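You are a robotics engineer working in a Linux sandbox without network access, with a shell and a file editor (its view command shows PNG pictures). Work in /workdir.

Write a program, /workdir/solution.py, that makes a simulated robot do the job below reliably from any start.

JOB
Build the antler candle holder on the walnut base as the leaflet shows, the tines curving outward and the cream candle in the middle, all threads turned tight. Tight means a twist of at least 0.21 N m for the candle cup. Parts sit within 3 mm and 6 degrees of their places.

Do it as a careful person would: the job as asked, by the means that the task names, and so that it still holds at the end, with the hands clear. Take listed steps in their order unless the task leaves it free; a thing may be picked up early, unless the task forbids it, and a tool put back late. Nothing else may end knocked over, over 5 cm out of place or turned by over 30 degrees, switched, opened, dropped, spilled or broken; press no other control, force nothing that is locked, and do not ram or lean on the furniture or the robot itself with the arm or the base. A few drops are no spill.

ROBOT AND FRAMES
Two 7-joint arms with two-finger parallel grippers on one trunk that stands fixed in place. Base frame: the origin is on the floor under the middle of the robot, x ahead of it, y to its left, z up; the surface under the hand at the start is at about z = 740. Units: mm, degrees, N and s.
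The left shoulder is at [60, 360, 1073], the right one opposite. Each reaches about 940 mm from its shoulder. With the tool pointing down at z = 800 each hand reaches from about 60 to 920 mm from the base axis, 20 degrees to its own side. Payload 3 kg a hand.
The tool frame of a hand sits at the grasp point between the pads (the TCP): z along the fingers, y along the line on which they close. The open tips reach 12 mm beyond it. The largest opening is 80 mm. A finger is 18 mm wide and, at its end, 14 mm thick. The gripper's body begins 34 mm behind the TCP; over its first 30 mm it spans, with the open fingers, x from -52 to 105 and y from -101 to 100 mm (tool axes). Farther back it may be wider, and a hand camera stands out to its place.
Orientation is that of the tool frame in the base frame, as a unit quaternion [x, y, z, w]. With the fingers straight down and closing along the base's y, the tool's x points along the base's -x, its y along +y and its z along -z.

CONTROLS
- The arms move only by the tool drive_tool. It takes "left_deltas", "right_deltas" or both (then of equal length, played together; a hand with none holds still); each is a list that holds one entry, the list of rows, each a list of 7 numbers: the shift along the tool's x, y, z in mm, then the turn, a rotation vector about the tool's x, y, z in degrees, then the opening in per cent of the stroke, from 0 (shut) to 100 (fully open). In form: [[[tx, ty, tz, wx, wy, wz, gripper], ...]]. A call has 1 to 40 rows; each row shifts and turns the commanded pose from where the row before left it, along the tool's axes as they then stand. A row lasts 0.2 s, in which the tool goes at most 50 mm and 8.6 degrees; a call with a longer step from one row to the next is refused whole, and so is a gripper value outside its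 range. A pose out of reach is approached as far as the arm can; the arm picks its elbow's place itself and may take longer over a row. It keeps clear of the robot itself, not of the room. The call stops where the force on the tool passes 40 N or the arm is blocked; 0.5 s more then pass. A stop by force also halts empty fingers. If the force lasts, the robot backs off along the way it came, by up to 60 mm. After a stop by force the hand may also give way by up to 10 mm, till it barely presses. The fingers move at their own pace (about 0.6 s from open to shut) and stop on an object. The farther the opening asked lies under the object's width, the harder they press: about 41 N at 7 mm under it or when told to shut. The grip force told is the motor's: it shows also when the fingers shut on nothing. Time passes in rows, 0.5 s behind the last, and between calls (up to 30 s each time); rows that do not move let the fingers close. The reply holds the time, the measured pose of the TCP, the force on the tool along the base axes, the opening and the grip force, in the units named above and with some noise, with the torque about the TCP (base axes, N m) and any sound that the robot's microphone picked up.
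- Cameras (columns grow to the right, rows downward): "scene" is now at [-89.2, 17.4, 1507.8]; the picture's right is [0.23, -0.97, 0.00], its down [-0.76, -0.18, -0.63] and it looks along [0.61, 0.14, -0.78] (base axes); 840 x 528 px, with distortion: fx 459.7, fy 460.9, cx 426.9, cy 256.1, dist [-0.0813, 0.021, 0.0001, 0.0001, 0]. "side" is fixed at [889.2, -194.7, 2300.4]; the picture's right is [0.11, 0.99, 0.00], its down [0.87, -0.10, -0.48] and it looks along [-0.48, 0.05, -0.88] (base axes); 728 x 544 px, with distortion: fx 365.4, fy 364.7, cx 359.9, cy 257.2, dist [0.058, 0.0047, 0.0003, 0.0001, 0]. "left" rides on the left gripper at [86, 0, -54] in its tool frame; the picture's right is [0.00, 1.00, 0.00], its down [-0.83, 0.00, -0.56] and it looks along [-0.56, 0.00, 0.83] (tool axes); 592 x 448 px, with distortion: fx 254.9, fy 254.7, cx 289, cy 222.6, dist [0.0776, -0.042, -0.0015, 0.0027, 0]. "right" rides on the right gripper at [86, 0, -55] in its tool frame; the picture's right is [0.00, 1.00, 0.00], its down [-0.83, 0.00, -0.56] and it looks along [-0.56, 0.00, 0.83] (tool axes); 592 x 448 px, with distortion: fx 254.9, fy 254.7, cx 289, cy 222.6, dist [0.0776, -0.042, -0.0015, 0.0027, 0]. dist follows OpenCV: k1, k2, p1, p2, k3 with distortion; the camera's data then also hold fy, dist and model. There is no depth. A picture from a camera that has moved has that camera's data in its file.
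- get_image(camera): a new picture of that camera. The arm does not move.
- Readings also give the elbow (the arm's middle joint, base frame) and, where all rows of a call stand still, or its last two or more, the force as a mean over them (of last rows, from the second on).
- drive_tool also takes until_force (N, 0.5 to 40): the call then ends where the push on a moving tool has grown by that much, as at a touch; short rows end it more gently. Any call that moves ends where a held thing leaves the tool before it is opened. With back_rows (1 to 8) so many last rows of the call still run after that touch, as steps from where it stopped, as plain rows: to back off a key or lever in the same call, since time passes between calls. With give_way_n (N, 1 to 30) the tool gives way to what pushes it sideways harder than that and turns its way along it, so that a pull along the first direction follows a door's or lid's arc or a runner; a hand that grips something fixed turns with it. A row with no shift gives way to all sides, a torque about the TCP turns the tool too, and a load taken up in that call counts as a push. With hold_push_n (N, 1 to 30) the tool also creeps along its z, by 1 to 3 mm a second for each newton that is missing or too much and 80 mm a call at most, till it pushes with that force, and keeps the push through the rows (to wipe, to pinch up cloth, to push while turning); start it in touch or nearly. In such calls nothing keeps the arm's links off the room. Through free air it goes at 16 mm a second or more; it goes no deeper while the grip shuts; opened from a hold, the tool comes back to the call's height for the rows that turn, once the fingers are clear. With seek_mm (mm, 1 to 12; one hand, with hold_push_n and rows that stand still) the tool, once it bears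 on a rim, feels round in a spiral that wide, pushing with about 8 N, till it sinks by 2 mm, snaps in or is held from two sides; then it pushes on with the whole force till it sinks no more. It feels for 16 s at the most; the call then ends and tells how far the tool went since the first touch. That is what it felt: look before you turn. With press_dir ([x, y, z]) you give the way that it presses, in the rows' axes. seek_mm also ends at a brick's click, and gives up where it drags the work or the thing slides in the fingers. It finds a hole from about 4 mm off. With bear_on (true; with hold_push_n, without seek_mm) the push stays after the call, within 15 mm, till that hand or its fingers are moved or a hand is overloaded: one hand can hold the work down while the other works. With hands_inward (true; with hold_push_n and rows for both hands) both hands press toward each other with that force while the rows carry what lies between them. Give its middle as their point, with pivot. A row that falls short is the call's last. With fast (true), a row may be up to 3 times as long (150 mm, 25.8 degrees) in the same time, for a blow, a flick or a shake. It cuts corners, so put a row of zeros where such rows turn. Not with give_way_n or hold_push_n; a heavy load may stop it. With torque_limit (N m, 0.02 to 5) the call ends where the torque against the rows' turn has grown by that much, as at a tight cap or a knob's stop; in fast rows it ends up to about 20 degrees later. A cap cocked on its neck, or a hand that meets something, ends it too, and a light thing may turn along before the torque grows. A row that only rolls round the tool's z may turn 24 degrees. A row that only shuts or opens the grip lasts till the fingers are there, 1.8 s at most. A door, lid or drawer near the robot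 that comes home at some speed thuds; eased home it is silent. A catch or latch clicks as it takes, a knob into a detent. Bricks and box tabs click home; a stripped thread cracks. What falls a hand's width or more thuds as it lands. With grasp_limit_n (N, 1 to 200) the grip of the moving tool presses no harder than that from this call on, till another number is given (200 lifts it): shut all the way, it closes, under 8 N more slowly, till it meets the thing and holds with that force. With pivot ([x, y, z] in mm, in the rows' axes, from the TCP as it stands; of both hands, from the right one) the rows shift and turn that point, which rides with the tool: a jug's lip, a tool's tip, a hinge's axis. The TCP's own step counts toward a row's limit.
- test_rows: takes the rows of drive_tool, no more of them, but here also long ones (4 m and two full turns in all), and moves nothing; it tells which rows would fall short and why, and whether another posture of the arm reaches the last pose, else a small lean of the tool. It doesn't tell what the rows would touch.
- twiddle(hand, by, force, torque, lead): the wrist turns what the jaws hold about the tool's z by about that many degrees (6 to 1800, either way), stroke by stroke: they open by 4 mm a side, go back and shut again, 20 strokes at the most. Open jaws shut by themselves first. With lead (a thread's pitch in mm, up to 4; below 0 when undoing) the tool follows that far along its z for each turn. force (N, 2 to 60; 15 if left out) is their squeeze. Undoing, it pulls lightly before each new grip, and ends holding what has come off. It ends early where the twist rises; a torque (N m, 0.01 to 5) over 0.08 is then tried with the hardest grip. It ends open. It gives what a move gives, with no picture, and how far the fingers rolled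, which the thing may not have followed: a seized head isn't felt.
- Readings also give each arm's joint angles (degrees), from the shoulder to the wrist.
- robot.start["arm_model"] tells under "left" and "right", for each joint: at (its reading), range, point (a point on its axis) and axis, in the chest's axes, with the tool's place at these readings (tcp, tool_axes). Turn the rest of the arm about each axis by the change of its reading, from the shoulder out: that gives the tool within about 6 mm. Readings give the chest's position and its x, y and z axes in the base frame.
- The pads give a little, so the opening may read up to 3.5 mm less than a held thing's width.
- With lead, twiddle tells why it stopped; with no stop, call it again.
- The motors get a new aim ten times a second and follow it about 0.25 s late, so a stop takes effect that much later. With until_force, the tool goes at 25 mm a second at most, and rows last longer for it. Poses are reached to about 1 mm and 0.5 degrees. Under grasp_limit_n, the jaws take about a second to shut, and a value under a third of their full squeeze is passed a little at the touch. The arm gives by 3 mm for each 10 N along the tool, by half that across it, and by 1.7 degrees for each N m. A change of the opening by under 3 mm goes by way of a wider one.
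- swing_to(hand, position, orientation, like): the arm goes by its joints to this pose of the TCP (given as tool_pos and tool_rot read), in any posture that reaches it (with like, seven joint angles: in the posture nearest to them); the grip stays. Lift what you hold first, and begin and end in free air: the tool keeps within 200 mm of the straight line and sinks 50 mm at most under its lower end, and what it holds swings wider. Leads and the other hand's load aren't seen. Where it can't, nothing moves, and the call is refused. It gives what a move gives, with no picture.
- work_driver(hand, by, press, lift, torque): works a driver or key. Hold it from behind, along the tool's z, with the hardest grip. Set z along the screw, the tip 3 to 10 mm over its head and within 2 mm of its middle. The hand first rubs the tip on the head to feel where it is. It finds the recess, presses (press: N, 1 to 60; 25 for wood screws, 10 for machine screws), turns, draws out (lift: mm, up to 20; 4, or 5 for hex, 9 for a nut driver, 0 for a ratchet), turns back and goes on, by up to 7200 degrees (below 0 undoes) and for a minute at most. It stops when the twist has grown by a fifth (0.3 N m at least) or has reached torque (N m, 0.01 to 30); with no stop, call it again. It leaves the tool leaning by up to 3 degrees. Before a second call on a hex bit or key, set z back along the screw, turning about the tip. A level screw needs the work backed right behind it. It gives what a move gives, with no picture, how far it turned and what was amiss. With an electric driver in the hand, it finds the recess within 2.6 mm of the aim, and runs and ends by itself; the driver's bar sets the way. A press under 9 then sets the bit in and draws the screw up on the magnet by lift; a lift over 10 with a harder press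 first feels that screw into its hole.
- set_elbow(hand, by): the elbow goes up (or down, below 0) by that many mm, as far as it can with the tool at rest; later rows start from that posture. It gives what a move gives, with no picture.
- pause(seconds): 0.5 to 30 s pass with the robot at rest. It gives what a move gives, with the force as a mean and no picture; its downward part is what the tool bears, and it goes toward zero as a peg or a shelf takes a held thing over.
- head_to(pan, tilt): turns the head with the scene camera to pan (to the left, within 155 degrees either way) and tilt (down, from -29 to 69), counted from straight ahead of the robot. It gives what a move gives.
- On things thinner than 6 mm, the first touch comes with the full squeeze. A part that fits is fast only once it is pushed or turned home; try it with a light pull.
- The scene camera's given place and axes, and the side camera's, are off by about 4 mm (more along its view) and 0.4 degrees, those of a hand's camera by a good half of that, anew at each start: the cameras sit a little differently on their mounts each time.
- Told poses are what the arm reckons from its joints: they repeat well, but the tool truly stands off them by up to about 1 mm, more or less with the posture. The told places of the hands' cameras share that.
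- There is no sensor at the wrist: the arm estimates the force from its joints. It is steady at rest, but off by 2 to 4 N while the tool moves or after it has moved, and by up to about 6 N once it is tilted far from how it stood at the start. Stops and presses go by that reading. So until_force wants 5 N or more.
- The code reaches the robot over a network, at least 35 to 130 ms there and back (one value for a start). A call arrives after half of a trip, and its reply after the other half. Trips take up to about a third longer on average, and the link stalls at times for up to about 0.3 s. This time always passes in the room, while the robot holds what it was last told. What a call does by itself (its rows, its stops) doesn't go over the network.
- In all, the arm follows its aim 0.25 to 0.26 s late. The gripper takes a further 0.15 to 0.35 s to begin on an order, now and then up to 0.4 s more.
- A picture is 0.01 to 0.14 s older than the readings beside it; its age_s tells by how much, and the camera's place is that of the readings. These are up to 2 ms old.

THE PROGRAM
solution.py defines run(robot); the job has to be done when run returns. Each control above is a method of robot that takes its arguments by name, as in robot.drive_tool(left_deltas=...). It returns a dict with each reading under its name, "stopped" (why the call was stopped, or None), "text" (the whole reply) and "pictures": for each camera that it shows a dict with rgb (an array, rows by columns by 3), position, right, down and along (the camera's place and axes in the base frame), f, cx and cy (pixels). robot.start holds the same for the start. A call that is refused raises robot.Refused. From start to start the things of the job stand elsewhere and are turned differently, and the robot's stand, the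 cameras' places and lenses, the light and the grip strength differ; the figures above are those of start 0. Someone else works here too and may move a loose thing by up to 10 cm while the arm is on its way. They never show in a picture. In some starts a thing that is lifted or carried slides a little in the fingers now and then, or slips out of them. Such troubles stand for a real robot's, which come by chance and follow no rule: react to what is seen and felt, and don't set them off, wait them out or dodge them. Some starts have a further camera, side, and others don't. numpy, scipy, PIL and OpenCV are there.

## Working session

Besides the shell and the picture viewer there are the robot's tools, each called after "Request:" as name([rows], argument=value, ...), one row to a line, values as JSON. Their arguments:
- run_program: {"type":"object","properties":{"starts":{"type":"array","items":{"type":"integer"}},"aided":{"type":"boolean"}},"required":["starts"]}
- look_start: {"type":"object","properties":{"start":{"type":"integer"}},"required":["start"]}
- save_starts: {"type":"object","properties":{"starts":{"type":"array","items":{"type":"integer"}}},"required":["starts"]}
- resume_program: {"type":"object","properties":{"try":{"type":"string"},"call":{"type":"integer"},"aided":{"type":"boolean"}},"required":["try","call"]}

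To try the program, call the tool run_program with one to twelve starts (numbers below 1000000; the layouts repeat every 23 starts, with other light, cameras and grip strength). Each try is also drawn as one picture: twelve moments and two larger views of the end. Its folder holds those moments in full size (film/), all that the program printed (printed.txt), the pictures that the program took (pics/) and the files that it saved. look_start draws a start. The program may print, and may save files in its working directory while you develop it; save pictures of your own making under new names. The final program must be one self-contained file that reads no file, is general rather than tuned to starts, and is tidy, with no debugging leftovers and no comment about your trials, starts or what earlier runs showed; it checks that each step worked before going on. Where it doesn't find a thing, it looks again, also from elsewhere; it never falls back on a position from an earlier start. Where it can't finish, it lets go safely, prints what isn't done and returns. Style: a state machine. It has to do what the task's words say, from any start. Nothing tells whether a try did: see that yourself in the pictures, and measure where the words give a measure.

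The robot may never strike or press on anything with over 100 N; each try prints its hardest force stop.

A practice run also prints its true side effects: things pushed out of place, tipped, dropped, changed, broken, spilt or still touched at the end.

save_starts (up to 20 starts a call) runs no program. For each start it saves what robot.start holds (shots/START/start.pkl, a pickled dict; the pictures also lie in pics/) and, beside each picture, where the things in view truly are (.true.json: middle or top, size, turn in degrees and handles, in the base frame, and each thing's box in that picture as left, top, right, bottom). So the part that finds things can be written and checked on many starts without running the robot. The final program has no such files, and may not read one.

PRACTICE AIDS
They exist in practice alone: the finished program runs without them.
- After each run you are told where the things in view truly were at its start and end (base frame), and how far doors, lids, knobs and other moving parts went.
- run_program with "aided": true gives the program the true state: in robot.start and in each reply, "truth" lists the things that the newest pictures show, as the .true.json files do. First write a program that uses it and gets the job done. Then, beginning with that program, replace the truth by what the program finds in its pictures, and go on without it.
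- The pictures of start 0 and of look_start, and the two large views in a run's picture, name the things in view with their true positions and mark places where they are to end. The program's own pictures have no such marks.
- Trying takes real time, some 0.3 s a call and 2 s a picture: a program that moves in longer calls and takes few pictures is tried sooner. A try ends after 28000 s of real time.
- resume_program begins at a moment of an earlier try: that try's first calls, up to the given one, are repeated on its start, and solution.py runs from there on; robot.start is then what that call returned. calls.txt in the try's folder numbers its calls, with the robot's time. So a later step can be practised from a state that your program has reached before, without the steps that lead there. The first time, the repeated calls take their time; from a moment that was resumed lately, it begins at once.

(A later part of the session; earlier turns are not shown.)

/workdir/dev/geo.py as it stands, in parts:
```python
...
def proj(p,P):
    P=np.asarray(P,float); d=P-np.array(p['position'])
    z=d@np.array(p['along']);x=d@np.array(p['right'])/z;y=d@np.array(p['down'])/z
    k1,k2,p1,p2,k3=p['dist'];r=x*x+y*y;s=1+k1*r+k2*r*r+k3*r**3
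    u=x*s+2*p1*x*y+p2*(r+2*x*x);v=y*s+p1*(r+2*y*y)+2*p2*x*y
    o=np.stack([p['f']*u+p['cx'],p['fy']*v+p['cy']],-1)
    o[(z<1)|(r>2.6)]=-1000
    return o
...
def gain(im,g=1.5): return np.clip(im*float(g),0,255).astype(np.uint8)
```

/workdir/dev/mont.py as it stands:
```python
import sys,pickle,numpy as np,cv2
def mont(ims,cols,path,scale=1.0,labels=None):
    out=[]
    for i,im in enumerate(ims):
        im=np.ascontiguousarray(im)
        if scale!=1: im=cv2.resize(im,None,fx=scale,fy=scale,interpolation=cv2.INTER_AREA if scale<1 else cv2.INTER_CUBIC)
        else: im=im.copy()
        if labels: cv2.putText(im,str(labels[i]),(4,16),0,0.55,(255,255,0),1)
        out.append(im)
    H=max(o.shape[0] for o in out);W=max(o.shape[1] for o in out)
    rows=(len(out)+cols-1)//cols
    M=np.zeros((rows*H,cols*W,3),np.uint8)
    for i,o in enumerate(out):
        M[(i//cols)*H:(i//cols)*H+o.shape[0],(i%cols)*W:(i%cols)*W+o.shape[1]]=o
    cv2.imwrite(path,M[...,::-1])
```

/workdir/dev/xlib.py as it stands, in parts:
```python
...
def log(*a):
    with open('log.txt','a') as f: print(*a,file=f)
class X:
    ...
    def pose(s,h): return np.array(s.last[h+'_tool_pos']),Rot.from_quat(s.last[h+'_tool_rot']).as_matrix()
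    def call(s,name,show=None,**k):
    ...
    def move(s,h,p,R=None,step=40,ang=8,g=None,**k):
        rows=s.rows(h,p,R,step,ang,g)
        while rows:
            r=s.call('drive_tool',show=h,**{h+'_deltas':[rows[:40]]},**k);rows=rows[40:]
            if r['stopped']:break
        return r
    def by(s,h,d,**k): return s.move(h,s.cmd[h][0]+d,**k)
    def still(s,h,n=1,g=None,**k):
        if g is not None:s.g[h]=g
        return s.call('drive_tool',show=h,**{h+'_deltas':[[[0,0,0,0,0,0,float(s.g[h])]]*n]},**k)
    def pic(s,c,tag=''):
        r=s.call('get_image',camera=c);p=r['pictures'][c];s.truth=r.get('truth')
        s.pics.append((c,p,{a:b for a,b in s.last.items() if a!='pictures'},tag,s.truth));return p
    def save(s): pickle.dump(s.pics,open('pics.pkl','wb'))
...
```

```bash
cd /workdir; grep PROBE runs/007_start23/log.txt; grep -E "until|twid|limit|paus|hold|base" runs/007_start46/log.txt | cut -c1-480 | sed 's/; the commanded pose now lies.*//'; head -12 runs/007_start3/log.txt | cut -c1-400
```

```text
PROBE 0 0 100 [560.1 459.7 900.3] [0. 1. 0.] [0.4, -2.1, -0.1] [189.9, 382.0, 1372.0]
PROBE 0 0 0 [559.6 459.6 899.9] [0. 1. 0.] [0.0, -2.1, -1.1] [190.0, 382.0, 1371.9]
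PROBE 0 20 0 [559.7 480.9 900.8] [0.   0.94 0.34] [-0.1, -2.2, -1.3] [194.0, 374.9, 1370.9]
PROBE 0 40 0 [561.1 510.6 899.9] [0.   0.77 0.64] [1.7, -1.0, -1.1] [211.0, 366.0, 1362.9]
PROBE 45 20 0 [559.6 499.4 900.6] [-0.66  0.66  0.34] [0.8, -2.5, -1.0] [196.1, 376.1, 1369.1]
PROBE 45 45 0 [560.3 531.7 900.3] [-0.5   0.5   0.71] [2.1, -0.9, -1.5] [218.1, 362.0, 1359.0]
PROBE 90 60 0 [559.3 545.  900.5] [-0.5   0.    0.87] [1.4, -1.5, -1.5] [237.1, 114.9, 1196.9]
PROBE 90 45 0 [560.1 545.2 899.9] [-0.71  0.    0.71] [1.7, -1.8, -0.6] [242.0, 157.2, 1252.8]
PROBE 90 30 0 [560.3 537.9 900.2] [-0.87  0.    0.5 ] [1.4, -1.4, -1.4] [235.8, 212.1, 1304.9]
PROBE 90 15 0 [559.6 521.6 900. ] [-0.97  0.    0.26] [-0.6, -2.3, -0.7] [225.2, 264.0, 1338.1]
PROBE 90 0 0 [559.6 508.3 900.4] [-1.  0.  0.] [-0.2, -2.4, -1.3] [222.0, 299.9, 1349.9]
PROBE -90 0 0 [560.7 451.1 900. ] [1. 0. 0.] [-0.1, -2.3, -0.6] [195.1, 347.0, 1369.9]
PROBE -90 30 0 [560.  500.4 899.8] [0.87 0.   0.5 ] [1.7, -1.5, -1.3] [207.9, 323.0, 1362.1]
PROBE -90 55 0 [559.1 545.  899.7] [0.57 0.   0.82] [2.8, -2.4, -1.9] [238.0, 278.2, 1334.1]
9 r drive {'until_force': 6} t 17.7 p [624.3, 16.8, 812.0] F [0.3, -1.0, 0.8] T [0.34, 0.0, -0.19] w 29.8 27.8 q [32 42  1 97 -1 41 34] ["stopped in row 18 (right hand): the force on the tool changed by as much as was asked
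20 r drive {'until_force': 6} t 32.9 p [624.0, 17.7, 828.2] F [0.3, 0.3, -0.3] T [-0.08, 0.22, 0.09] w 54.2 27.4 q [32 41  2 96 -3 44 36] ["stopped in row 8 (right hand): the force on the tool changed by as much as was asked
31 r drive {'until_force': 6} t 46.9 p [622.9, 17.0, 846.1] F [0.8, 0.1, -0.1] T [0.17, 0.09, -0.18] w 29.2 27.8 q [31 38  3 97 -3 44 36] ["stopped in row 6 (right hand): the force on the tool changed by as much as was asked
33 r twidd {'hand': 'right', 'by': 1800, 'lead': 1.25, 'torque': 0.3, 'force': 15} t 112.4 p [623.8, 17.6, 842.5] F [0.6, 0.8, 0.6] T [-0.1, 0.09, 0.02] w 45.2 0.0 q [ 46  40 -13  96  12  46 118] ['fingers rolled: 990.0', 'strokes: 7']
[{'name': 'walnut base', 'centre': [624.0, 117.0, 797.0], 'size': [290.0, 95.0, 113.0], 'yaw': -90.0, 'tilt': 0, 'foot_top_z': [740.0, 853.0]}]
35 r twidd {'hand': 'right', 'by': 1800, 'lead': 1.25, 'torque': 0.3, 'force': 15} t 177.3 p [618.8, 14.9, 841.1] F [0.6, -1.5, -0.3] T [0.06, -0.06, -0.26] w 0.0 21.0 q [ 18  40  18  97 -15  45 -30] ['fingers rolled: 595.0', 'strokes: 5', 'stopped: the grip shut on nothing']
[{'name': 'walnut base', 'centre': [632.0, 135.0, 797.0], 'size': [290.0, 95.0, 113.0], 'yaw': -89.0, 'tilt': 0, 'foot_top_z': [740.0, 853.0]}]
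37 r twidd {'hand': 'right', 'by': 1800, 'lead': 1.25, 'torque': 0.3, 'force': 15} t 179.5 p [618.8, 14.9, 841.1] F [0.5, -1.5, -0.4] T [0.04, -0.07, -0.25] w 0.0 21.2 q [ 18  40  18  97 -15  45 -30] ['fingers rolled: 0.0', 'strokes: 0', 'stopped: the jaws are shut, and hold nothing']
[{'name': 'walnut base', 'centre': [632.0, 135.0, 797.0], 'size': [290.0, 95.0, 113.0], 'yaw': -89.0, 'tilt': 0, 'foot_top_z': [740.0, 853.0]}]
40 r drive {'torque_limit': 0.5} t 184.0 p [618.9, 15.3, 840.9] F [-0.1, 1.9, 0.8] T [-0.03, 0.08, -0.27] w 0.0 21.6 q [ 23  39  12  98 -10  45  -2] 
41 r pause {'seconds': 0.5} t 185.1 p [619.0, 15.2, 840.7] F [0.0, 1.7, 0.7] T [-0.01, 0.02, -0.28] w 0.0 21.4 q [ 23  39  12  98 -10  45  -3] 
53 l drive {'until_force': 6} t 203.6 p [623.9, 16.6, 909.5] F [0.8, 0.9, -0.7] T [-0.2, 0.11, 0.11] w 21.2 27.7 q [ 24  30   8 101  -5  49  34] ["stopped in row 4 (left hand): the force on the tool changed by as much as was asked
55 l drive {'hold_push_n': 15} t 205.2 p [624.4, 16.1, 909.3] F [-2.6, 1.6, 13.9] T [-0.01, 0.31, -0.06] w 21.2 28.1 q [ 25  30   8 101  -5  49  34] 
56 l drive {'until_force': 5} t 206.2 p [624.2, 16.0, 909.5] F [0.8, 0.7, 0.7] T [-0.07, 0.06, 0.0] w 21.2 27.6 q [ 25  30   8 101  -5  49  34] ["stopped in row 2 (left hand): the force on the tool changed by as much as was asked
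57 l drive {'until_force': 8} t 208.0 p [623.7, 16.7, 909.5] F [1.1, 0.3, 0.3] T [-0.07, 0.05, -0.01] w 21.2 28.3 q [ 24  30   8 101  -5  49  34] ["stopped in row 6 (left hand): the force on the tool changed by as much as was asked
1 l drive  t 1.8 p [500.0, 150.2, 1100.2] F [0.2, 1.5, -0.4] T [-0.19, -0.06, -0.03] w 31.9 0.0 q [  6 -12  18 127   4  64  22] 
2 r drive  t 5.2 p [500.3, -150.2, 950.6] F [1.6, 0.5, -3.6] T [0.87, 0.05, 0.12] w 15.9 0.0 q [   1   10    3  141   86   74 -150] 
3 r drive  t 7.2 p [500.4, 100.1, 949.9] F [4.3, 0.4, -4.4] T [0.7, -0.03, 0.36] w 15.9 0.1 q [  19   22   18  123  108   52 -148] 
4 l drive  t 8.2 p [500.3, 130.7, 1066.6] F [-0.1, 1.0, -0.3] T [-0.12, 0.08, -0.13] w 31.9 0.1 q [  8 -12  15 134  21  54  11] 
5 l drive {'until_force': 8} t 12.3 p [499.4, 108.6, 981.9] F [-0.2, 1.7, 0.6] T [-0.09, 0.19, -0.02] w 31.9 0.1 q [ 10  -3  17 138  22  40  10] 
9 l drive  t 13.8 p [499.4, 131.4, 1065.7] F [0.2, 0.4, -0.5] T [-0.11, 0.2, -0.02] w 31.9 0.1 q [  9 -12  14 134  21  53  11] 
10 l drive  t 16.7 p [499.9, 131.2, 1065.3] F [-0.3, 0.8, -0.7] T [-0.18, 0.13, 0.03] w 31.9 0.1 q [  1 -12  22 134  23  54 100] 
11 l drive {'until_force': 8} t 20.8 p [499.8, 108.0, 981.2] F [0.5, 1.3, 0.7] T [-0.15, 0.12, 0.0] w 31.9 0.1 q [  2  -3  25 138  23  40 100] 
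15 l drive  t 22.3 p [500.2, 131.6, 1066.0] F [0.0, 1.1, -1.3] T [-0.08, 0.08, -0.07] w 31.9 0.1 q [  1 -12  22 134  23  54 100] 
16 l drive  t 25.3 p [399.6, 379.7, 1098.8] F [0.1, 0.7, -0.9] T [-0.07, 0.15, -0.07] w 31.9 0.1 q [  2 -39  -5 151  -3  68   0] 
17 r drive  t 28.9 p [450.2, -250.6, 1050.4] F [1.2, -0.3, -1.9] T [0.08, 0.07, 0.02] w 15.9 0.1 q [-12 -26  27 146  13  58   5] 
18 r drive  t 30.1 p [400.4, -350.4, 1049.6] F [1.7, 0.0, -2.6] T [0.03, 0.2, -0.13] w 15.9 0.0 q [-16 -38  16 156  12  61  -8] 
```

```bash
cd /workdir; python3 -c "
import sys;sys.path.insert(0,'dev')
from mont import *
from geo import *
from scipy.spatial.transform import Rotation as Rot
L=pickle.load(open('runs/007_start46/pics.pkl','rb'))
ims=[gain(l[1]['rgb'][::-1,::-1][:300,100:500],1.5) for l in (L[5],L[6],L[7],L[12])]
mont(ims,4,'v/a.png')
L=[l for l in pickle.load(open('runs/007_start0/pics.pkl','rb')) if l[3]=='hand']
ims=[]
for l in L:
    a=np.arange(-130,130,.5);b=np.arange(220,-30,-.5)
    uv=proj(l[1],np.array([500,200,950])+a[None,:,None]*[1,0,0]+b[:,None,None]*[0,0,1]).astype(np.float32)
    im=gain(cv2.remap(l[1]['rgb'],uv[...,0],uv[...,1],cv2.INTER_CUBIC),1.4)
    im[0::40,::4]=(255,0,0);im[::4,20::40]=(255,0,0);im[440]=im[:,260]=(0,0,255);ims.append(im)
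mont(ims,3,'v/b.png')
a=cv2.imread('v/a.png');b=cv2.imread('v/b.png');cv2.imwrite('v/a.png',np.vstack([a[:,:1560],b]))
"
```

```text
(no output)
```

View /workdir/v/a.png

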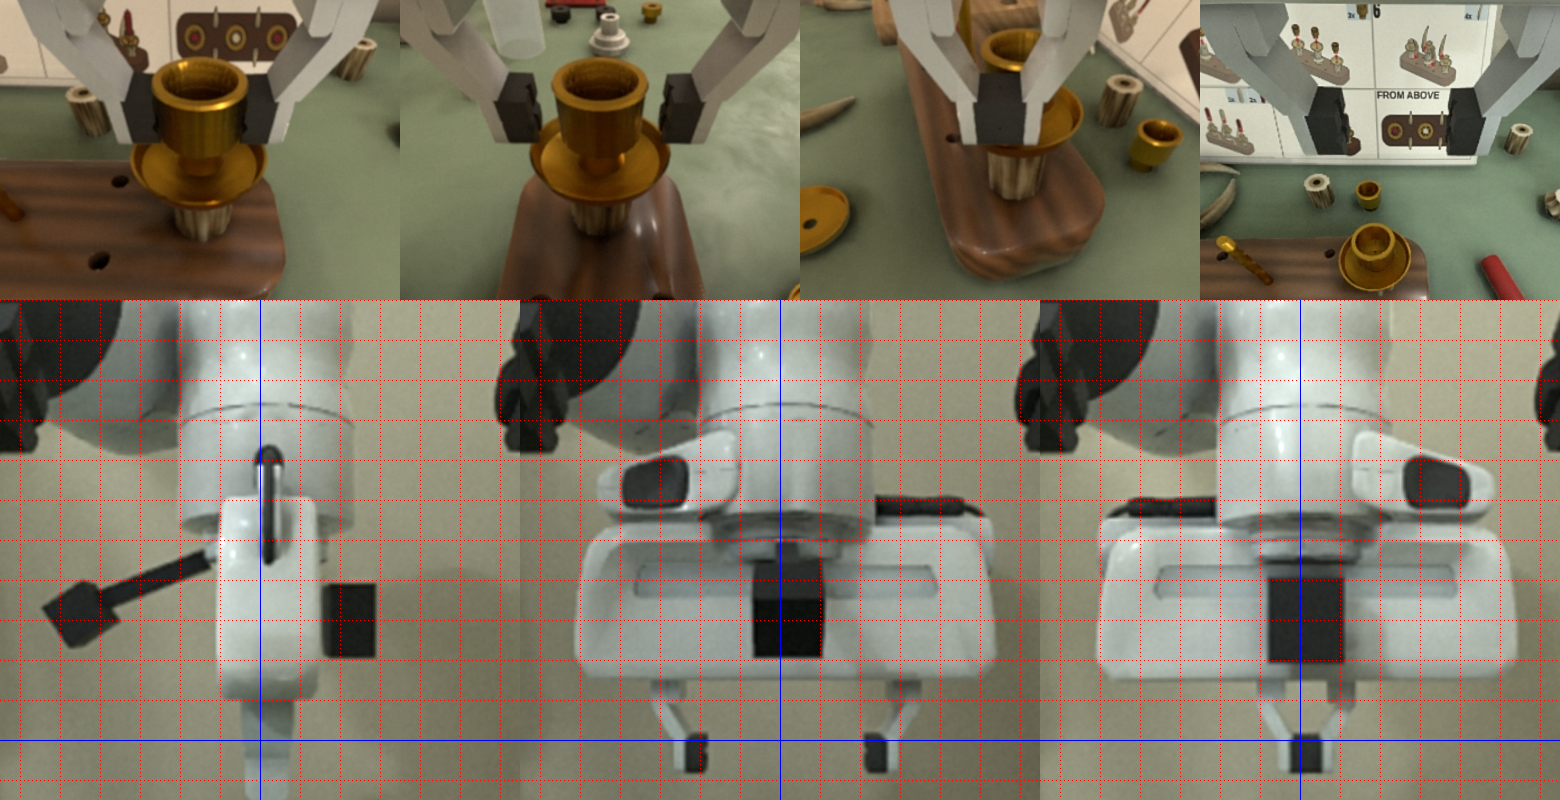

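```bash
cd /workdir; cat > dev/e6.py <<'E'
def run(robot):
    x=X(robot);h='right'
    def roll(deg,step,**k):
        n=int(np.ceil(abs(deg)/step));r=x.call('drive_tool',show=h,right_deltas=[[[0,0,0,0,0,deg/n,float(x.g[h])]]*n],**k);x.cmd[h]=x.pose(h);return r
    def base():
        x.pic(h,'tw');log([(t['centre'],t['yaw']) for t in x.truth if 'base' in t['name']])
    try:
        x.still(h,1,g=50);roll(-140,24)
        for i in range(8):
            x.still(h,1,g=0,grasp_limit_n=10)
            r=roll(240,20,hold_push_n=5,torque_limit=.25);base()
            if r['stopped']: break
            x.still(h,1,g=50);roll(-240,24)
        for f in (10,15,20,200,200):
            x.call('pause',show=h,seconds=1);x.still(h,1,g=50);x.call('pause',show=h,seconds=1)
            roll(-20,10)
            x.still(h,1,g=0,grasp_limit_n=f)
            x.still(h,4,hold_push_n=min(f*.6,14))
            for j in range(4): roll(5,1.7)
            base()
        x.call('pause',show=h,seconds=1);x.still(h,1,g=50);x.call('pause',show=h,seconds=1)
    finally: x.save()
E
cat dev/xlib.py dev/e6.py > solution.py
```

```text
(no output)
```

Request:
resume_program(try="007_start46", call=31, aided=true)

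```text
start 46: the program ran to its end; ended at 157 s after 78 calls; force stops 3, the hardest at 40 N; side effects: candle pan is still touched; picture: runs/008_start46/film.png
truly, at the start (base frame, mm): walnut base middle [624.0, 117.0, 797.0], turned -90.0 degrees; knobbly antler crown middle [744.0, -187.0, 753.0], turned 103.0 degrees; antler sleeve middle [761.0, 119.0, 757.0], turned -1.0 degrees; drip pan middle [540.0, -114.0, 745.0], turned -68.0 degrees; candle middle [669.0, 370.0, 783.0], turned 90.0 degrees; antler sleeve middle [866.0, -158.0, 757.0], turned 159.0 degrees; drip pan middle [353.0, -5.0, 745.0], turned 91.0 degrees; candle middle [599.0, 370.0, 783.0], turned 90.0 degrees; antler sleeve middle [543.0, -212.0, 757.0], turned -150.0 degrees; drip pan middle [498.0, 71.0, 745.0], turned 77.0 degrees; candle middle [923.0, 380.0, 778.0], turned 170.0 degrees; antler tine middle [486.0, 199.0, 746.0], turned -89.0 degrees; antler tine middle [519.0, 495.0, 746.0], turned -129.0 degrees; antler tine middle [746.0, 249.0, 746.0], turned -127.0 degrees; antler tine middle [803.0, 291.0, 746.0], turned -142.0 degrees; candle cup middle [393.0, 188.0, 756.0], turned -50.0 degrees
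truly, at the end (base frame, mm): walnut base middle [624.0, 117.0, 797.0], turned -90.0 degrees; knobbly antler crown middle [744.0, -187.0, 753.0], turned 103.0 degrees; antler sleeve middle [761.0, 119.0, 757.0], turned -1.0 degrees; drip pan middle [624.0, 17.0, 819.0], turned 6.0 degrees; candle middle [669.0, 370.0, 783.0], turned 90.0 degrees; antler sleeve middle [866.0, -158.0, 757.0], turned 159.0 degrees; drip pan middle [353.0, -5.0, 745.0], turned 91.0 degrees; candle middle [599.0, 370.0, 783.0], turned 90.0 degrees; antler sleeve middle [623.0, 17.0, 797.0], turned 139.0 degrees; drip pan middle [498.0, 71.0, 745.0], turned 77.0 degrees; candle middle [923.0, 380.0, 778.0], turned 170.0 degrees; antler tine middle [486.0, 199.0, 746.0], turned -89.0 degrees; antler tine middle [519.0, 495.0, 746.0], turned -129.0 degrees; antler tine middle [746.0, 249.0, 746.0], turned -127.0 degrees; antler tine middle [803.0, 291.0, 746.0], turned -142.0 degrees; candle cup middle [393.0, 188.0, 756.0], turned -50.0 degrees
```

```bash
cd /workdir; cat runs/008*/log.txt | sed -E 's/; the commanded pose.*//; s/q \[.* (-?[0-9]+)\] /q7 \1 /; s/ r drive//; s/hold_push_n/push/; s/torque_limit/tl/' | cut -c1-260
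```

```text
1  t 48.4 p [623.9, 17.4, 846.1] F [0.9, 0.2, 0.6] T [-0.01, 0.22, -0.14] w 40.2 0.1 q7 36 
2  t 50.2 p [623.4, 16.9, 846.5] F [0.3, 0.8, -0.3] T [0.06, 0.06, -0.04] w 40.2 0.0 q7 -91 
3 {'grasp_limit_n': 10} t 52.0 p [624.1, 17.0, 846.6] F [0.5, 0.9, -0.1] T [-0.01, 0.19, -0.06] w 30.2 7.8 q7 -91 
4 {'push': 5, 'tl': 0.25} t 55.5 p [623.9, 17.0, 844.6] F [-2.3, 0.0, 2.4] T [-0.02, 0.1, -0.14] w 30.2 8.5 q7 120 
[([624.0, 117.0, 797.0], -90.0)]
6  t 57.0 p [624.0, 16.8, 844.7] F [-0.7, 1.1, -0.3] T [-0.04, 0.21, -0.06] w 40.2 0.0 q7 120 
7  t 59.6 p [623.9, 17.5, 842.7] F [0.5, 0.5, 0.3] T [0.01, 0.17, -0.27] w 40.2 0.0 q7 -96 
8 {'grasp_limit_n': 10} t 61.4 p [623.9, 17.4, 842.6] F [0.2, 0.3, -0.6] T [0.01, 0.06, -0.21] w 30.2 7.8 q7 -96 
9 {'push': 5, 'tl': 0.25} t 64.8 p [623.9, 16.9, 841.3] F [-2.4, -0.5, 4.1] T [0.08, 0.1, -0.05] w 30.2 8.3 q7 120 
[([624.0, 117.0, 797.0], -90.0)]
11  t 66.9 p [623.9, 16.9, 841.3] F [0.2, 1.0, 0.1] T [-0.02, 0.19, 0.03] w 40.2 0.0 q7 120 
12  t 69.5 p [624.5, 16.6, 838.4] F [0.4, 0.8, -0.3] T [-0.02, 0.23, -0.29] w 40.2 0.1 q7 -96 
13 {'grasp_limit_n': 10} t 71.3 p [623.9, 16.6, 839.2] F [0.5, 0.5, 0.2] T [-0.07, 0.12, -0.33] w 30.0 8.3 q7 -96 
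14 {'push': 5, 'tl': 0.25} t 74.8 p [624.1, 17.3, 837.9] F [-1.4, -1.3, 5.0] T [-0.02, 0.18, -0.11] w 30.0 8.0 q7 120 
[([624.0, 117.0, 797.0], -90.0)]
16  t 76.7 p [624.1, 17.3, 837.9] F [0.5, 1.1, -0.2] T [0.09, 0.07, -0.2] w 40.0 0.1 q7 120 
17  t 79.3 p [623.5, 16.8, 836.9] F [-0.3, 1.3, 4.6] T [0.0, 0.06, -0.04] w 40.2 0.1 q7 -96 
18 {'grasp_limit_n': 10} t 81.3 p [623.5, 16.8, 836.9] F [-0.6, 0.8, 4.2] T [-0.05, 0.0, -0.1] w 30.0 7.6 q7 -96 
19 {'push': 5, 'tl': 0.25} t 83.7 p [623.2, 16.4, 836.8] F [-0.4, 0.4, 2.5] T [0.19, 0.06, -0.21] w 30.0 8.1 q7 24 ['stopped in row 8 (right hand): the force on the tool passed its limit at 40 N (the readings are from after the stop)
[([624.0, 117.0, 797.0], -90.0)]
21 r pause {'seconds': 1} t 85.4 p [623.2, 16.4, 836.8] F [-0.6, 0.6, 0.9] T [0.08, 0.04, -0.19] w 29.8 8.6 q7 24 
22  t 86.6 p [623.1, 16.4, 836.8] F [-0.4, 0.3, 1.1] T [0.17, 0.01, -0.05] w 39.8 0.1 q7 24 
23 r pause {'seconds': 1} t 88.2 p [623.2, 16.4, 836.8] F [-0.4, 0.3, 0.8] T [0.14, 0.03, -0.03] w 39.8 0.1 q7 24 
24  t 89.2 p [623.7, 17.1, 836.8] F [0.9, 0.3, -0.8] T [0.15, 0.21, -0.24] w 40.0 0.7 q7 6 
25 {'grasp_limit_n': 10} t 91.0 p [623.4, 16.6, 836.9] F [0.7, 0.7, -0.7] T [-0.03, 0.15, -0.29] w 30.4 8.4 q7 6 
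26 {'push': 6.0} t 92.3 p [623.5, 16.7, 836.8] F [-2.4, -1.7, 6.9] T [-0.09, 0.17, -0.24] w 30.4 8.4 q7 6 
27  t 93.5 p [623.5, 16.6, 836.8] F [-2.2, -0.2, 5.3] T [-0.06, 0.23, -0.11] w 30.4 8.5 q7 10 
28  t 94.7 p [623.5, 16.5, 836.8] F [-2.0, -0.2, 5.2] T [-0.19, 0.2, -0.09] w 30.4 8.1 q7 15 
29  t 95.9 p [623.6, 16.5, 836.8] F [-1.9, -1.6, 5.2] T [0.04, 0.26, -0.13] w 30.4 8.5 q7 20 
30  t 97.1 p [623.6, 16.4, 836.8] F [-2.3, -1.0, 5.3] T [0.03, 0.24, 0.03] w 30.4 8.4 q7 24 
[([624.0, 116.0, 797.0], -90.0)]
32 r pause {'seconds': 1} t 98.8 p [623.6, 16.4, 836.8] F [-2.0, -1.1, 5.5] T [0.07, 0.25, 0.01] w 30.4 8.1 q7 24 
33  t 100.4 p [623.6, 16.4, 836.8] F [0.6, 0.7, -0.1] T [0.1, 0.18, 0.0] w 40.2 0.1 q7 24 
34 r pause {'seconds': 1} t 101.9 p [623.6, 16.4, 836.8] F [0.6, 0.5, 0.0] T [0.1, 0.16, 0.0] w 40.2 0.0 q7 24 
35  t 102.9 p [623.9, 17.5, 837.0] F [1.0, 1.9, 7.2] T [-0.02, 0.29, -0.24] w 40.4 0.2 q7 6 
36 {'grasp_limit_n': 15} t 104.5 p [624.3, 17.1, 837.0] F [2.6, 1.2, 5.9] T [-0.01, 0.43, -0.03] w 29.6 14.3 q7 6 
37 {'push': 9.0} t 105.9 p [624.3, 17.1, 837.0] F [0.9, 0.1, 9.8] T [0.01, 0.44, 0.0] w 29.6 14.3 q7 6 
38  t 107.1 p [624.4, 17.0, 837.0] F [0.8, -0.1, 7.8] T [-0.03, 0.31, -0.03] w 29.6 13.9 q7 11 
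39  t 108.3 p [624.5, 16.9, 836.8] F [0.3, -0.2, 7.7] T [-0.03, -0.02, -0.19] w 29.6 14.3 q7 15 
40  t 109.5 p [624.6, 16.8, 836.8] F [-0.1, 0.1, 7.3] T [0.07, 0.04, -0.09] w 29.6 14.1 q7 19 
41  t 110.7 p [624.6, 16.6, 836.8] F [1.1, 0.4, 7.7] T [0.01, 0.42, 0.02] w 29.6 13.8 q7 24 
[([624.0, 116.0, 797.0], -90.0)]
43 r pause {'seconds': 1} t 112.3 p [624.6, 16.6, 836.8] F [0.9, 0.4, 7.8] T [0.01, 0.34, -0.02] w 29.6 13.6 q7 24 
44  t 114.0 p [624.5, 16.5, 836.8] F [0.8, 1.0, 0.4] T [0.07, 0.39, -0.12] w 39.6 0.1 q7 24 
45 r pause {'seconds': 1} t 115.5 p [624.6, 16.6, 836.8] F [0.9, 1.1, 0.5] T [0.01, 0.38, -0.11] w 39.6 0.1 q7 24 
46  t 116.5 p [623.7, 16.8, 837.1] F [-0.6, 2.1, 0.7] T [0.02, 0.18, -0.23] w 39.6 0.0 q7 18 ['stopped in row 2 (right hand): the force on the tool passed its limit at 40 N (the readings are from after the stop)
47 {'grasp_limit_n': 20} t 118.7 p [623.9, 16.6, 837.1] F [0.3, 2.1, -0.2] T [-0.01, 0.21, -0.27] w 30.0 16.9 q7 18 
48 {'push': 12.0} t 120.0 p [624.0, 16.6, 837.0] F [-5.4, -1.5, 11.5] T [-0.1, 0.23, -0.24] w 30.0 16.5 q7 18 
49  t 121.2 p [624.0, 16.5, 837.0] F [-4.6, -1.6, 11.7] T [-0.28, 0.18, -0.03] w 30.0 16.3 q7 22 
50  t 122.4 p [624.0, 16.4, 837.0] F [-4.8, -1.8, 11.8] T [-0.12, 0.11, -0.15] w 30.0 17.1 q7 27 
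51  t 123.6 p [624.1, 16.3, 837.0] F [-4.3, -1.7, 12.0] T [-0.1, 0.03, 0.0] w 30.0 16.9 q7 32 
52  t 124.8 p [624.1, 16.3, 837.0] F [-4.9, -4.3, 11.8] T [0.15, 0.16, 0.0] w 30.0 16.7 q7 36 
[([624.0, 116.0, 797.0], -90.0)]
54 r pause {'seconds': 1} t 126.5 p [624.1, 16.3, 837.0] F [-4.9, -4.0, 12.0] T [0.22, 0.21, -0.18] w 30.0 16.6 q7 36 
55  t 128.2 p [624.2, 16.4, 836.9] F [0.1, 0.6, 0.4] T [0.21, 0.13, -0.27] w 40.0 0.0 q7 36 
56 r pause {'seconds': 1} t 129.7 p [624.2, 16.4, 836.9] F [-0.1, 0.6, 0.1] T [0.24, 0.04, -0.22] w 40.0 0.1 q7 36 
57  t 130.7 p [624.3, 17.9, 837.0] F [-1.0, 0.9, 10.6] T [0.03, 0.04, -0.27] w 40.2 0.7 q7 18 
58 {'grasp_limit_n': 200} t 131.9 p [624.6, 16.7, 836.9] F [-0.9, -1.6, 10.6] T [0.01, -0.1, -0.03] w 29.2 27.8 q7 18 
59 {'push': 14} t 133.3 p [624.6, 16.7, 836.9] F [-2.6, -2.3, 12.8] T [-0.04, 0.0, -0.11] w 29.2 28.1 q7 18 
60  t 134.5 p [624.6, 16.6, 836.9] F [-3.1, -2.5, 12.1] T [-0.01, -0.05, -0.16] w 29.2 27.9 q7 23 
61  t 135.7 p [624.6, 16.4, 836.9] F [-2.6, -2.5, 13.0] T [-0.24, -0.07, -0.11] w 29.2 28.4 q7 27 
62  t 136.9 p [624.7, 16.3, 836.9] F [-3.0, -4.7, 14.0] T [-0.11, 0.31, 0.07] w 29.2 27.8 q7 32 
63  t 138.1 p [624.7, 16.2, 836.9] F [-2.6, -4.3, 13.2] T [0.08, 0.32, 0.11] w 29.2 27.9 q7 36 
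[([624.0, 117.0, 797.0], -90.0)]
65 r pause {'seconds': 1} t 139.8 p [624.7, 16.2, 836.9] F [-2.7, -4.1, 13.4] T [0.0, 0.33, 0.01] w 29.2 28.3 q7 36 
66  t 141.4 p [624.6, 16.3, 836.8] F [-0.3, 0.5, 0.5] T [-0.02, 0.22, -0.07] w 40.2 0.2 q7 36 
67 r pause {'seconds': 1} t 143.0 p [624.6, 16.3, 836.9] F [-0.5, 0.4, 0.4] T [-0.04, 0.19, -0.08] w 40.2 0.2 q7 36 
68  t 144.2 p [625.5, 17.9, 837.0] F [0.1, 1.4, 0.6] T [-0.07, 0.06, -0.16] w 40.2 0.6 q7 22 ['stopped in row 2 (right hand): the force on the tool passed its limit at 40 N (the readings are from after the stop)
69 {'grasp_limit_n': 200} t 145.4 p [625.6, 17.4, 837.0] F [0.8, -0.3, -0.2] T [-0.08, 0.17, -0.09] w 30.0 28.3 q7 23 
70 {'push': 14} t 146.8 p [625.6, 17.4, 837.0] F [-5.0, -5.4, 13.3] T [-0.14, 0.27, -0.07] w 30.0 27.8 q7 23 
71  t 148.0 p [625.7, 17.3, 836.7] F [-6.0, -5.9, 13.4] T [-0.19, 0.23, 0.06] w 30.0 27.9 q7 27 
72  t 149.2 p [625.8, 17.1, 836.7] F [-6.3, -6.0, 12.9] T [-0.03, 0.21, 0.07] w 30.0 28.0 q7 31 
73  t 150.3 p [625.8, 16.9, 836.7] F [-5.5, -6.6, 12.7] T [-0.08, 0.06, 0.09] w 30.0 28.1 q7 36 
74  t 151.5 p [625.7, 16.6, 836.8] F [-5.4, -8.3, 13.4] T [-0.07, 0.29, 0.06] w 30.0 27.9 q7 40 
[([624.0, 117.0, 797.0], -90.0)]
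76 r pause {'seconds': 1} t 153.2 p [625.7, 16.6, 836.8] F [-5.4, -8.0, 13.5] T [-0.11, 0.3, -0.02] w 30.0 28.3 q7 40 
77  t 155.1 p [625.6, 16.5, 836.9] F [0.1, 1.4, -0.1] T [-0.09, 0.18, -0.12] w 40.0 0.0 q7 40 
78 r pause {'seconds': 1} t 156.7 p [625.6, 16.5, 836.9] F [0.3, 1.4, -0.3] T [-0.15, 0.15, -0.11] w 40.0 0.1 q7 40 
```

```bash
cd /workdir; cat > dev/e6.py <<'E'
def run(robot):
    x=X(robot);h='right'
    def roll(deg,step,lead=0,**k):
        n=int(np.ceil(abs(deg)/step));r=x.call('drive_tool',show=h,right_deltas=[[[0,0,lead*deg/n/360,0,0,deg/n,float(x.g[h])]]*n],**k);x.cmd[h]=x.pose(h);return r
    def base():
        x.pic(h,'tw');log([(t['centre'],t['yaw']) for t in x.truth if t['centre'][2]>790])
    def tq(n=3):
        T=[x.call('pause',seconds=1)['right_torque'][2] for i in range(n)];log('   TQ',T,round(np.mean(T),2))
    try:
        x.still(h,1,g=50);x.by(h,[0,0,-2]);roll(-170,24)
        for i in range(7):
            x.still(h,1,g=0,grasp_limit_n=8)
            r=roll(288,24,1.25);base()
            x.still(h,1,g=50);roll(-288 if i<6 else -200,24,1.25)
        tq(6)
        log([x.call('pause',seconds=4)['right_torque'][2] for i in range(4)])
        for f in (8,14,20,200,200):
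            x.still(h,1,g=0,grasp_limit_n=f);tq()
            roll(24,3,hold_push_n=min(f*.5,12),torque_limit=.4 if f>8 else 1);tq()
            roll(12,2);tq()
            base();x.still(h,1,g=50);tq()
            x.by(h,[0,0,4]);x.cmd[h]=x.pose(h);x.move(h,[624,17,844]);
    finally: x.save()
E
cat dev/xlib.py dev/e6.py > solution.py
```

```text
(no output)
```

Request:
resume_program(try="007_start46", call=31, aided=true)

```text
start 46: the program ran to its end; ended at 287 s after 143 calls; force stops 0; side effects: none; picture: runs/009_start46/film.png
truly, at the start (base frame, mm): walnut base middle [624.0, 117.0, 797.0], turned -90.0 degrees; knobbly antler crown middle [744.0, -187.0, 753.0], turned 103.0 degrees; antler sleeve middle [761.0, 119.0, 757.0], turned -1.0 degrees; drip pan middle [540.0, -114.0, 745.0], turned -68.0 degrees; candle middle [669.0, 370.0, 783.0], turned 90.0 degrees; antler sleeve middle [866.0, -158.0, 757.0], turned 159.0 degrees; drip pan middle [353.0, -5.0, 745.0], turned 91.0 degrees; candle middle [599.0, 370.0, 783.0], turned 90.0 degrees; antler sleeve middle [543.0, -212.0, 757.0], turned -150.0 degrees; drip pan middle [498.0, 71.0, 745.0], turned 77.0 degrees; candle middle [923.0, 380.0, 778.0], turned 170.0 degrees; antler tine middle [486.0, 199.0, 746.0], turned -89.0 degrees; antler tine middle [519.0, 495.0, 746.0], turned -129.0 degrees; antler tine middle [746.0, 249.0, 746.0], turned -127.0 degrees; antler tine middle [803.0, 291.0, 746.0], turned -142.0 degrees; candle cup middle [393.0, 188.0, 756.0], turned -50.0 degrees
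truly, at the end (base frame, mm): walnut base middle [627.0, 118.0, 797.0], turned -92.0 degrees; knobbly antler crown middle [744.0, -187.0, 753.0], turned 103.0 degrees; antler sleeve middle [761.0, 119.0, 757.0], turned -1.0 degrees; drip pan middle [624.0, 19.0, 819.0], turned -70.0 degrees; candle middle [669.0, 370.0, 783.0], turned 90.0 degrees; antler sleeve middle [866.0, -158.0, 757.0], turned 159.0 degrees; drip pan middle [353.0, -5.0, 745.0], turned 91.0 degrees; candle middle [599.0, 370.0, 783.0], turned 90.0 degrees; antler sleeve middle [623.0, 18.0, 797.0], turned -150.0 degrees; drip pan middle [498.0, 71.0, 745.0], turned 77.0 degrees; candle middle [923.0, 380.0, 778.0], turned 170.0 degrees; antler tine middle [486.0, 199.0, 746.0], turned -89.0 degrees; antler tine middle [519.0, 495.0, 746.0], turned -129.0 degrees; antler tine middle [746.0, 249.0, 746.0], turned -127.0 degrees; antler tine middle [803.0, 291.0, 746.0], turned -142.0 degrees; candle cup middle [393.0, 188.0, 756.0], turned -50.0 degrees
```

```bash
cd /workdir; cat runs/009*/log.txt | grep -v "w [34][09]\.[0-9] 0\.[0-9] " | sed -E 's/; the commanded pose.*//; s/q \[.* (-?[0-9]+)\] /q7 \1 /; s/ r drive//; s/hold_push_n/push/; s/torque_limit/tl/; s/\.0([],)])/\1/g' | cut -c1-260
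```

```text
4 {'grasp_limit_n': 8} t 53.2 p [624.1, 17.2, 844.5] F [0.9, 0.9, 0.3] T [0.16, 0.18, -0.12] w 30.2 5.4 q7 -118 
5  t 57.3 p [625.3, 15.8, 844.6] F [1.5, -2.5, -0.4] T [-0.03, 0.1, -0.25] w 29.4 7.2 q7 119 
[([625, 117, 797], -90), ([626, 18, 819], -67), ([625, 17, 797], -148)]
9 {'grasp_limit_n': 8} t 63.7 p [623.5, 17, 844.2] F [0.6, 1.3, 0.7] T [0.1, 0.2, -0.32] w 30.4 5.2 q7 -154 
10  t 66.7 p [623.5, 15.6, 843.4] F [0.1, -2.4, 0.2] T [0.13, 0.26, -0.21] w 30.4 5.4 q7 119 
[([624, 116, 797], -90), ([624, 16, 819], -68), ([623, 16, 797], -149)]
14 {'grasp_limit_n': 8} t 72.6 p [624.1, 15.8, 844.7] F [0.1, -1.9, 1] T [0.14, 0.15, -0.17] w 29.6 8.5 q7 -154 
15  t 75.7 p [623.6, 15.8, 843.7] F [-5.9, -3, 2.2] T [0.2, 0.08, -0.22] w 29.2 7.0 q7 119 
[([624, 116, 797], -90), ([623, 17, 820], -68), ([623, 16, 797], -149)]
19 {'grasp_limit_n': 8} t 82.2 p [623.9, 16, 844.1] F [-0.8, -1, 0.5] T [0.14, 0.06, -0.16] w 30.4 5.7 q7 -154 
20  t 85.2 p [623.5, 16.5, 843.6] F [0.7, -1.3, 0.6] T [-0.01, 0.16, -0.25] w 30.4 6.1 q7 119 
[([624, 117, 797], -90), ([623, 17, 819], -68), ([623, 16, 797], -149)]
24 {'grasp_limit_n': 8} t 91.2 p [623.8, 16.2, 844.4] F [-0.1, 1.3, 0.4] T [-0.12, 0.08, -0.2] w 29.2 8.2 q7 -154 
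25  t 94.2 p [623.8, 16.7, 843.5] F [-0.5, 0.1, 2] T [-0.08, 0.2, -0.2] w 29.2 7.8 q7 119 
[([624, 117, 797], -90), ([624, 17, 819], -68), ([623, 16, 797], -149)]
29 {'grasp_limit_n': 8} t 100.3 p [623.5, 16.8, 844] F [-0.3, -0.2, 0.4] T [0.05, 0.06, -0.18] w 30.2 4.8 q7 -155 
30  t 103.2 p [623.4, 17.3, 843.6] F [-2.4, 1.2, 0] T [-0.19, 0.01, -0.14] w 30.2 8.4 q7 119 
[([625, 118, 797], -91), ([623, 18, 819], -69), ([623, 18, 797], -149)]
32  t 105.4 p [623.8, 16.9, 843.3] F [0.7, 1.3, -0.5] T [0.06, 0.13, -0.12] w 42.2 0.0 q7 118 
33  t 108.9 p [623.6, 17.3, 844.4] F [-0.3, 0.2, -0.2] T [0.2, 0.09, -0.19] w 42.2 0.0 q7 -155 
34 {'grasp_limit_n': 8} t 110.9 p [623.5, 17.5, 844.5] F [0.9, 2.8, -0.1] T [0.13, 0.21, -0.11] w 29.8 6.6 q7 -155 
35  t 113.9 p [623.6, 17.2, 843.2] F [-1.9, 0.5, 1.5] T [0.02, 0.12, -0.2] w 30.2 7.1 q7 119 
[([626, 118, 797], -92), ([624, 18, 819], -69), ([623, 17, 797], -150)]
   TQ [-0.11, -0.13, -0.14, -0.14, -0.18, -0.21] -0.15
[-0.14, -0.23, -0.15, -0.14]
49 {'grasp_limit_n': 8} t 147.2 p [623.4, 17.1, 844] F [-2, 1.7, 0.3] T [-0.04, 0.09, -0.17] w 30.2 5.9 q7 -74 
   TQ [-0.15, -0.17, -0.14] -0.15
53 {'push': 4, 'tl': 1} t 154.1 p [623.2, 17.2, 843] F [-2.8, 1.1, 4.6] T [-0.1, 0.26, -0.03] w 30.4 9.7 q7 -51 
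   TQ [-0.02, -0.07, -0.09] -0.06
57  t 160.6 p [623.7, 17.7, 843.1] F [-0.3, 1.8, 3.9] T [-0.16, 0.22, 0.01] w 29.8 8.4 q7 -39 
   TQ [-0.03, -0.05, -0.03] -0.04
[([626, 118, 797], -92), ([624, 18, 819], -69), ([623, 17, 797], -150)]
   TQ [-0.1, -0.1, -0.12] -0.11
68 {'grasp_limit_n': 14} t 174.8 p [623.9, 17.3, 844.5] F [1.2, -0.3, 0.2] T [0.16, 0.14, -0.13] w 29.6 13.8 q7 -39 
   TQ [-0.28, -0.23, -0.19] -0.23
72 {'push': 7, 'tl': 0.4} t 182.1 p [624.2, 17.4, 841.8] F [-0.1, 1.2, 6.1] T [0.03, 0.07, 0.03] w 30.2 15.5 q7 -16 
   TQ [-0.04, -0.21, -0.2] -0.15
76  t 188.7 p [624.2, 17.2, 841.3] F [-2.2, 0.1, 4.1] T [0.05, -0.06, 0.25] w 29.4 12.3 q7 -5 
   TQ [0.16, 0.18, 0.15] 0.16
[([626, 118, 797], -92), ([624, 18, 819], -69), ([623, 17, 797], -150)]
   TQ [0.03, 0.02, 0.03] 0.03
87 {'grasp_limit_n': 20} t 203.6 p [623.7, 17, 844.3] F [0.2, 0, -0.4] T [0.15, 0.05, -0.2] w 29.2 17.1 q7 -4 
   TQ [-0.23, -0.2, -0.1] -0.18
91 {'push': 10, 'tl': 0.4} t 210.5 p [623.8, 17.2, 842.8] F [-4.3, 0.2, 11.1] T [0.03, -0.08, -0.08] w 29.8 16.5 q7 18 
   TQ [-0.14, -0.13, -0.09] -0.12
95  t 217.0 p [623, 17.4, 843.3] F [-4.7, 0.3, 10.6] T [0.1, -0.14, 0.03] w 29.8 16.5 q7 30 
   TQ [-0.03, -0.05, -0.06] -0.05
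[([626, 118, 797], -92), ([624, 18, 819], -69), ([623, 17, 797], -150)]
   TQ [-0.2, -0.14, -0.16] -0.17
106 {'grasp_limit_n': 200} t 231.0 p [624.2, 17.7, 844] F [1.4, 0.6, 0.5] T [-0.01, 0.17, -0.12] w 29.6 28.1 q7 31 
   TQ [-0.09, -0.13, -0.06] -0.09
110 {'push': 12, 'tl': 0.4} t 238.4 p [625.5, 16.1, 843] F [3, -3.3, 8.9] T [-0.14, 0.26, 0.07] w 29.2 27.8 q7 54 
   TQ [0.07, -0.02, 0.04] 0.03
114  t 244.9 p [625.1, 15.9, 843] F [0.5, -5.1, 9.8] T [-0.08, 0.2, 0.35] w 29.6 28.0 q7 65 
   TQ [0.27, 0.15, 0.03] 0.15
[([627, 118, 797], -92), ([624, 19, 819], -69), ([624, 18, 797], -150)]
   TQ [-0.16, -0.21, -0.21] -0.19
125 {'grasp_limit_n': 200} t 259.3 p [623.8, 16.8, 842.9] F [2.2, 2, -0.2] T [0.02, 0.35, 0.07] w 29.6 27.6 q7 66 
   TQ [0.13, 0, -0.09] 0.01
129 {'push': 12, 'tl': 0.4} t 267.4 p [623.6, 13.3, 843.2] F [-8.9, -8.1, 11.7] T [-0.14, 0.56, 0.1] w 29.2 27.9 q7 88 
   TQ [0.02, 0.11, -0.07] 0.02
133  t 274.0 p [623.8, 16.3, 843.1] F [-6.5, -4.5, 12.2] T [-0.02, 0.03, 0.3] w 30.0 28.3 q7 100 
   TQ [0.13, 0.04, -0.07] 0.03
[([627, 118, 797], -92), ([624, 19, 820], -70), ([624, 18, 797], -150)]
   TQ [-0.17, -0.11, -0.1] -0.13
```

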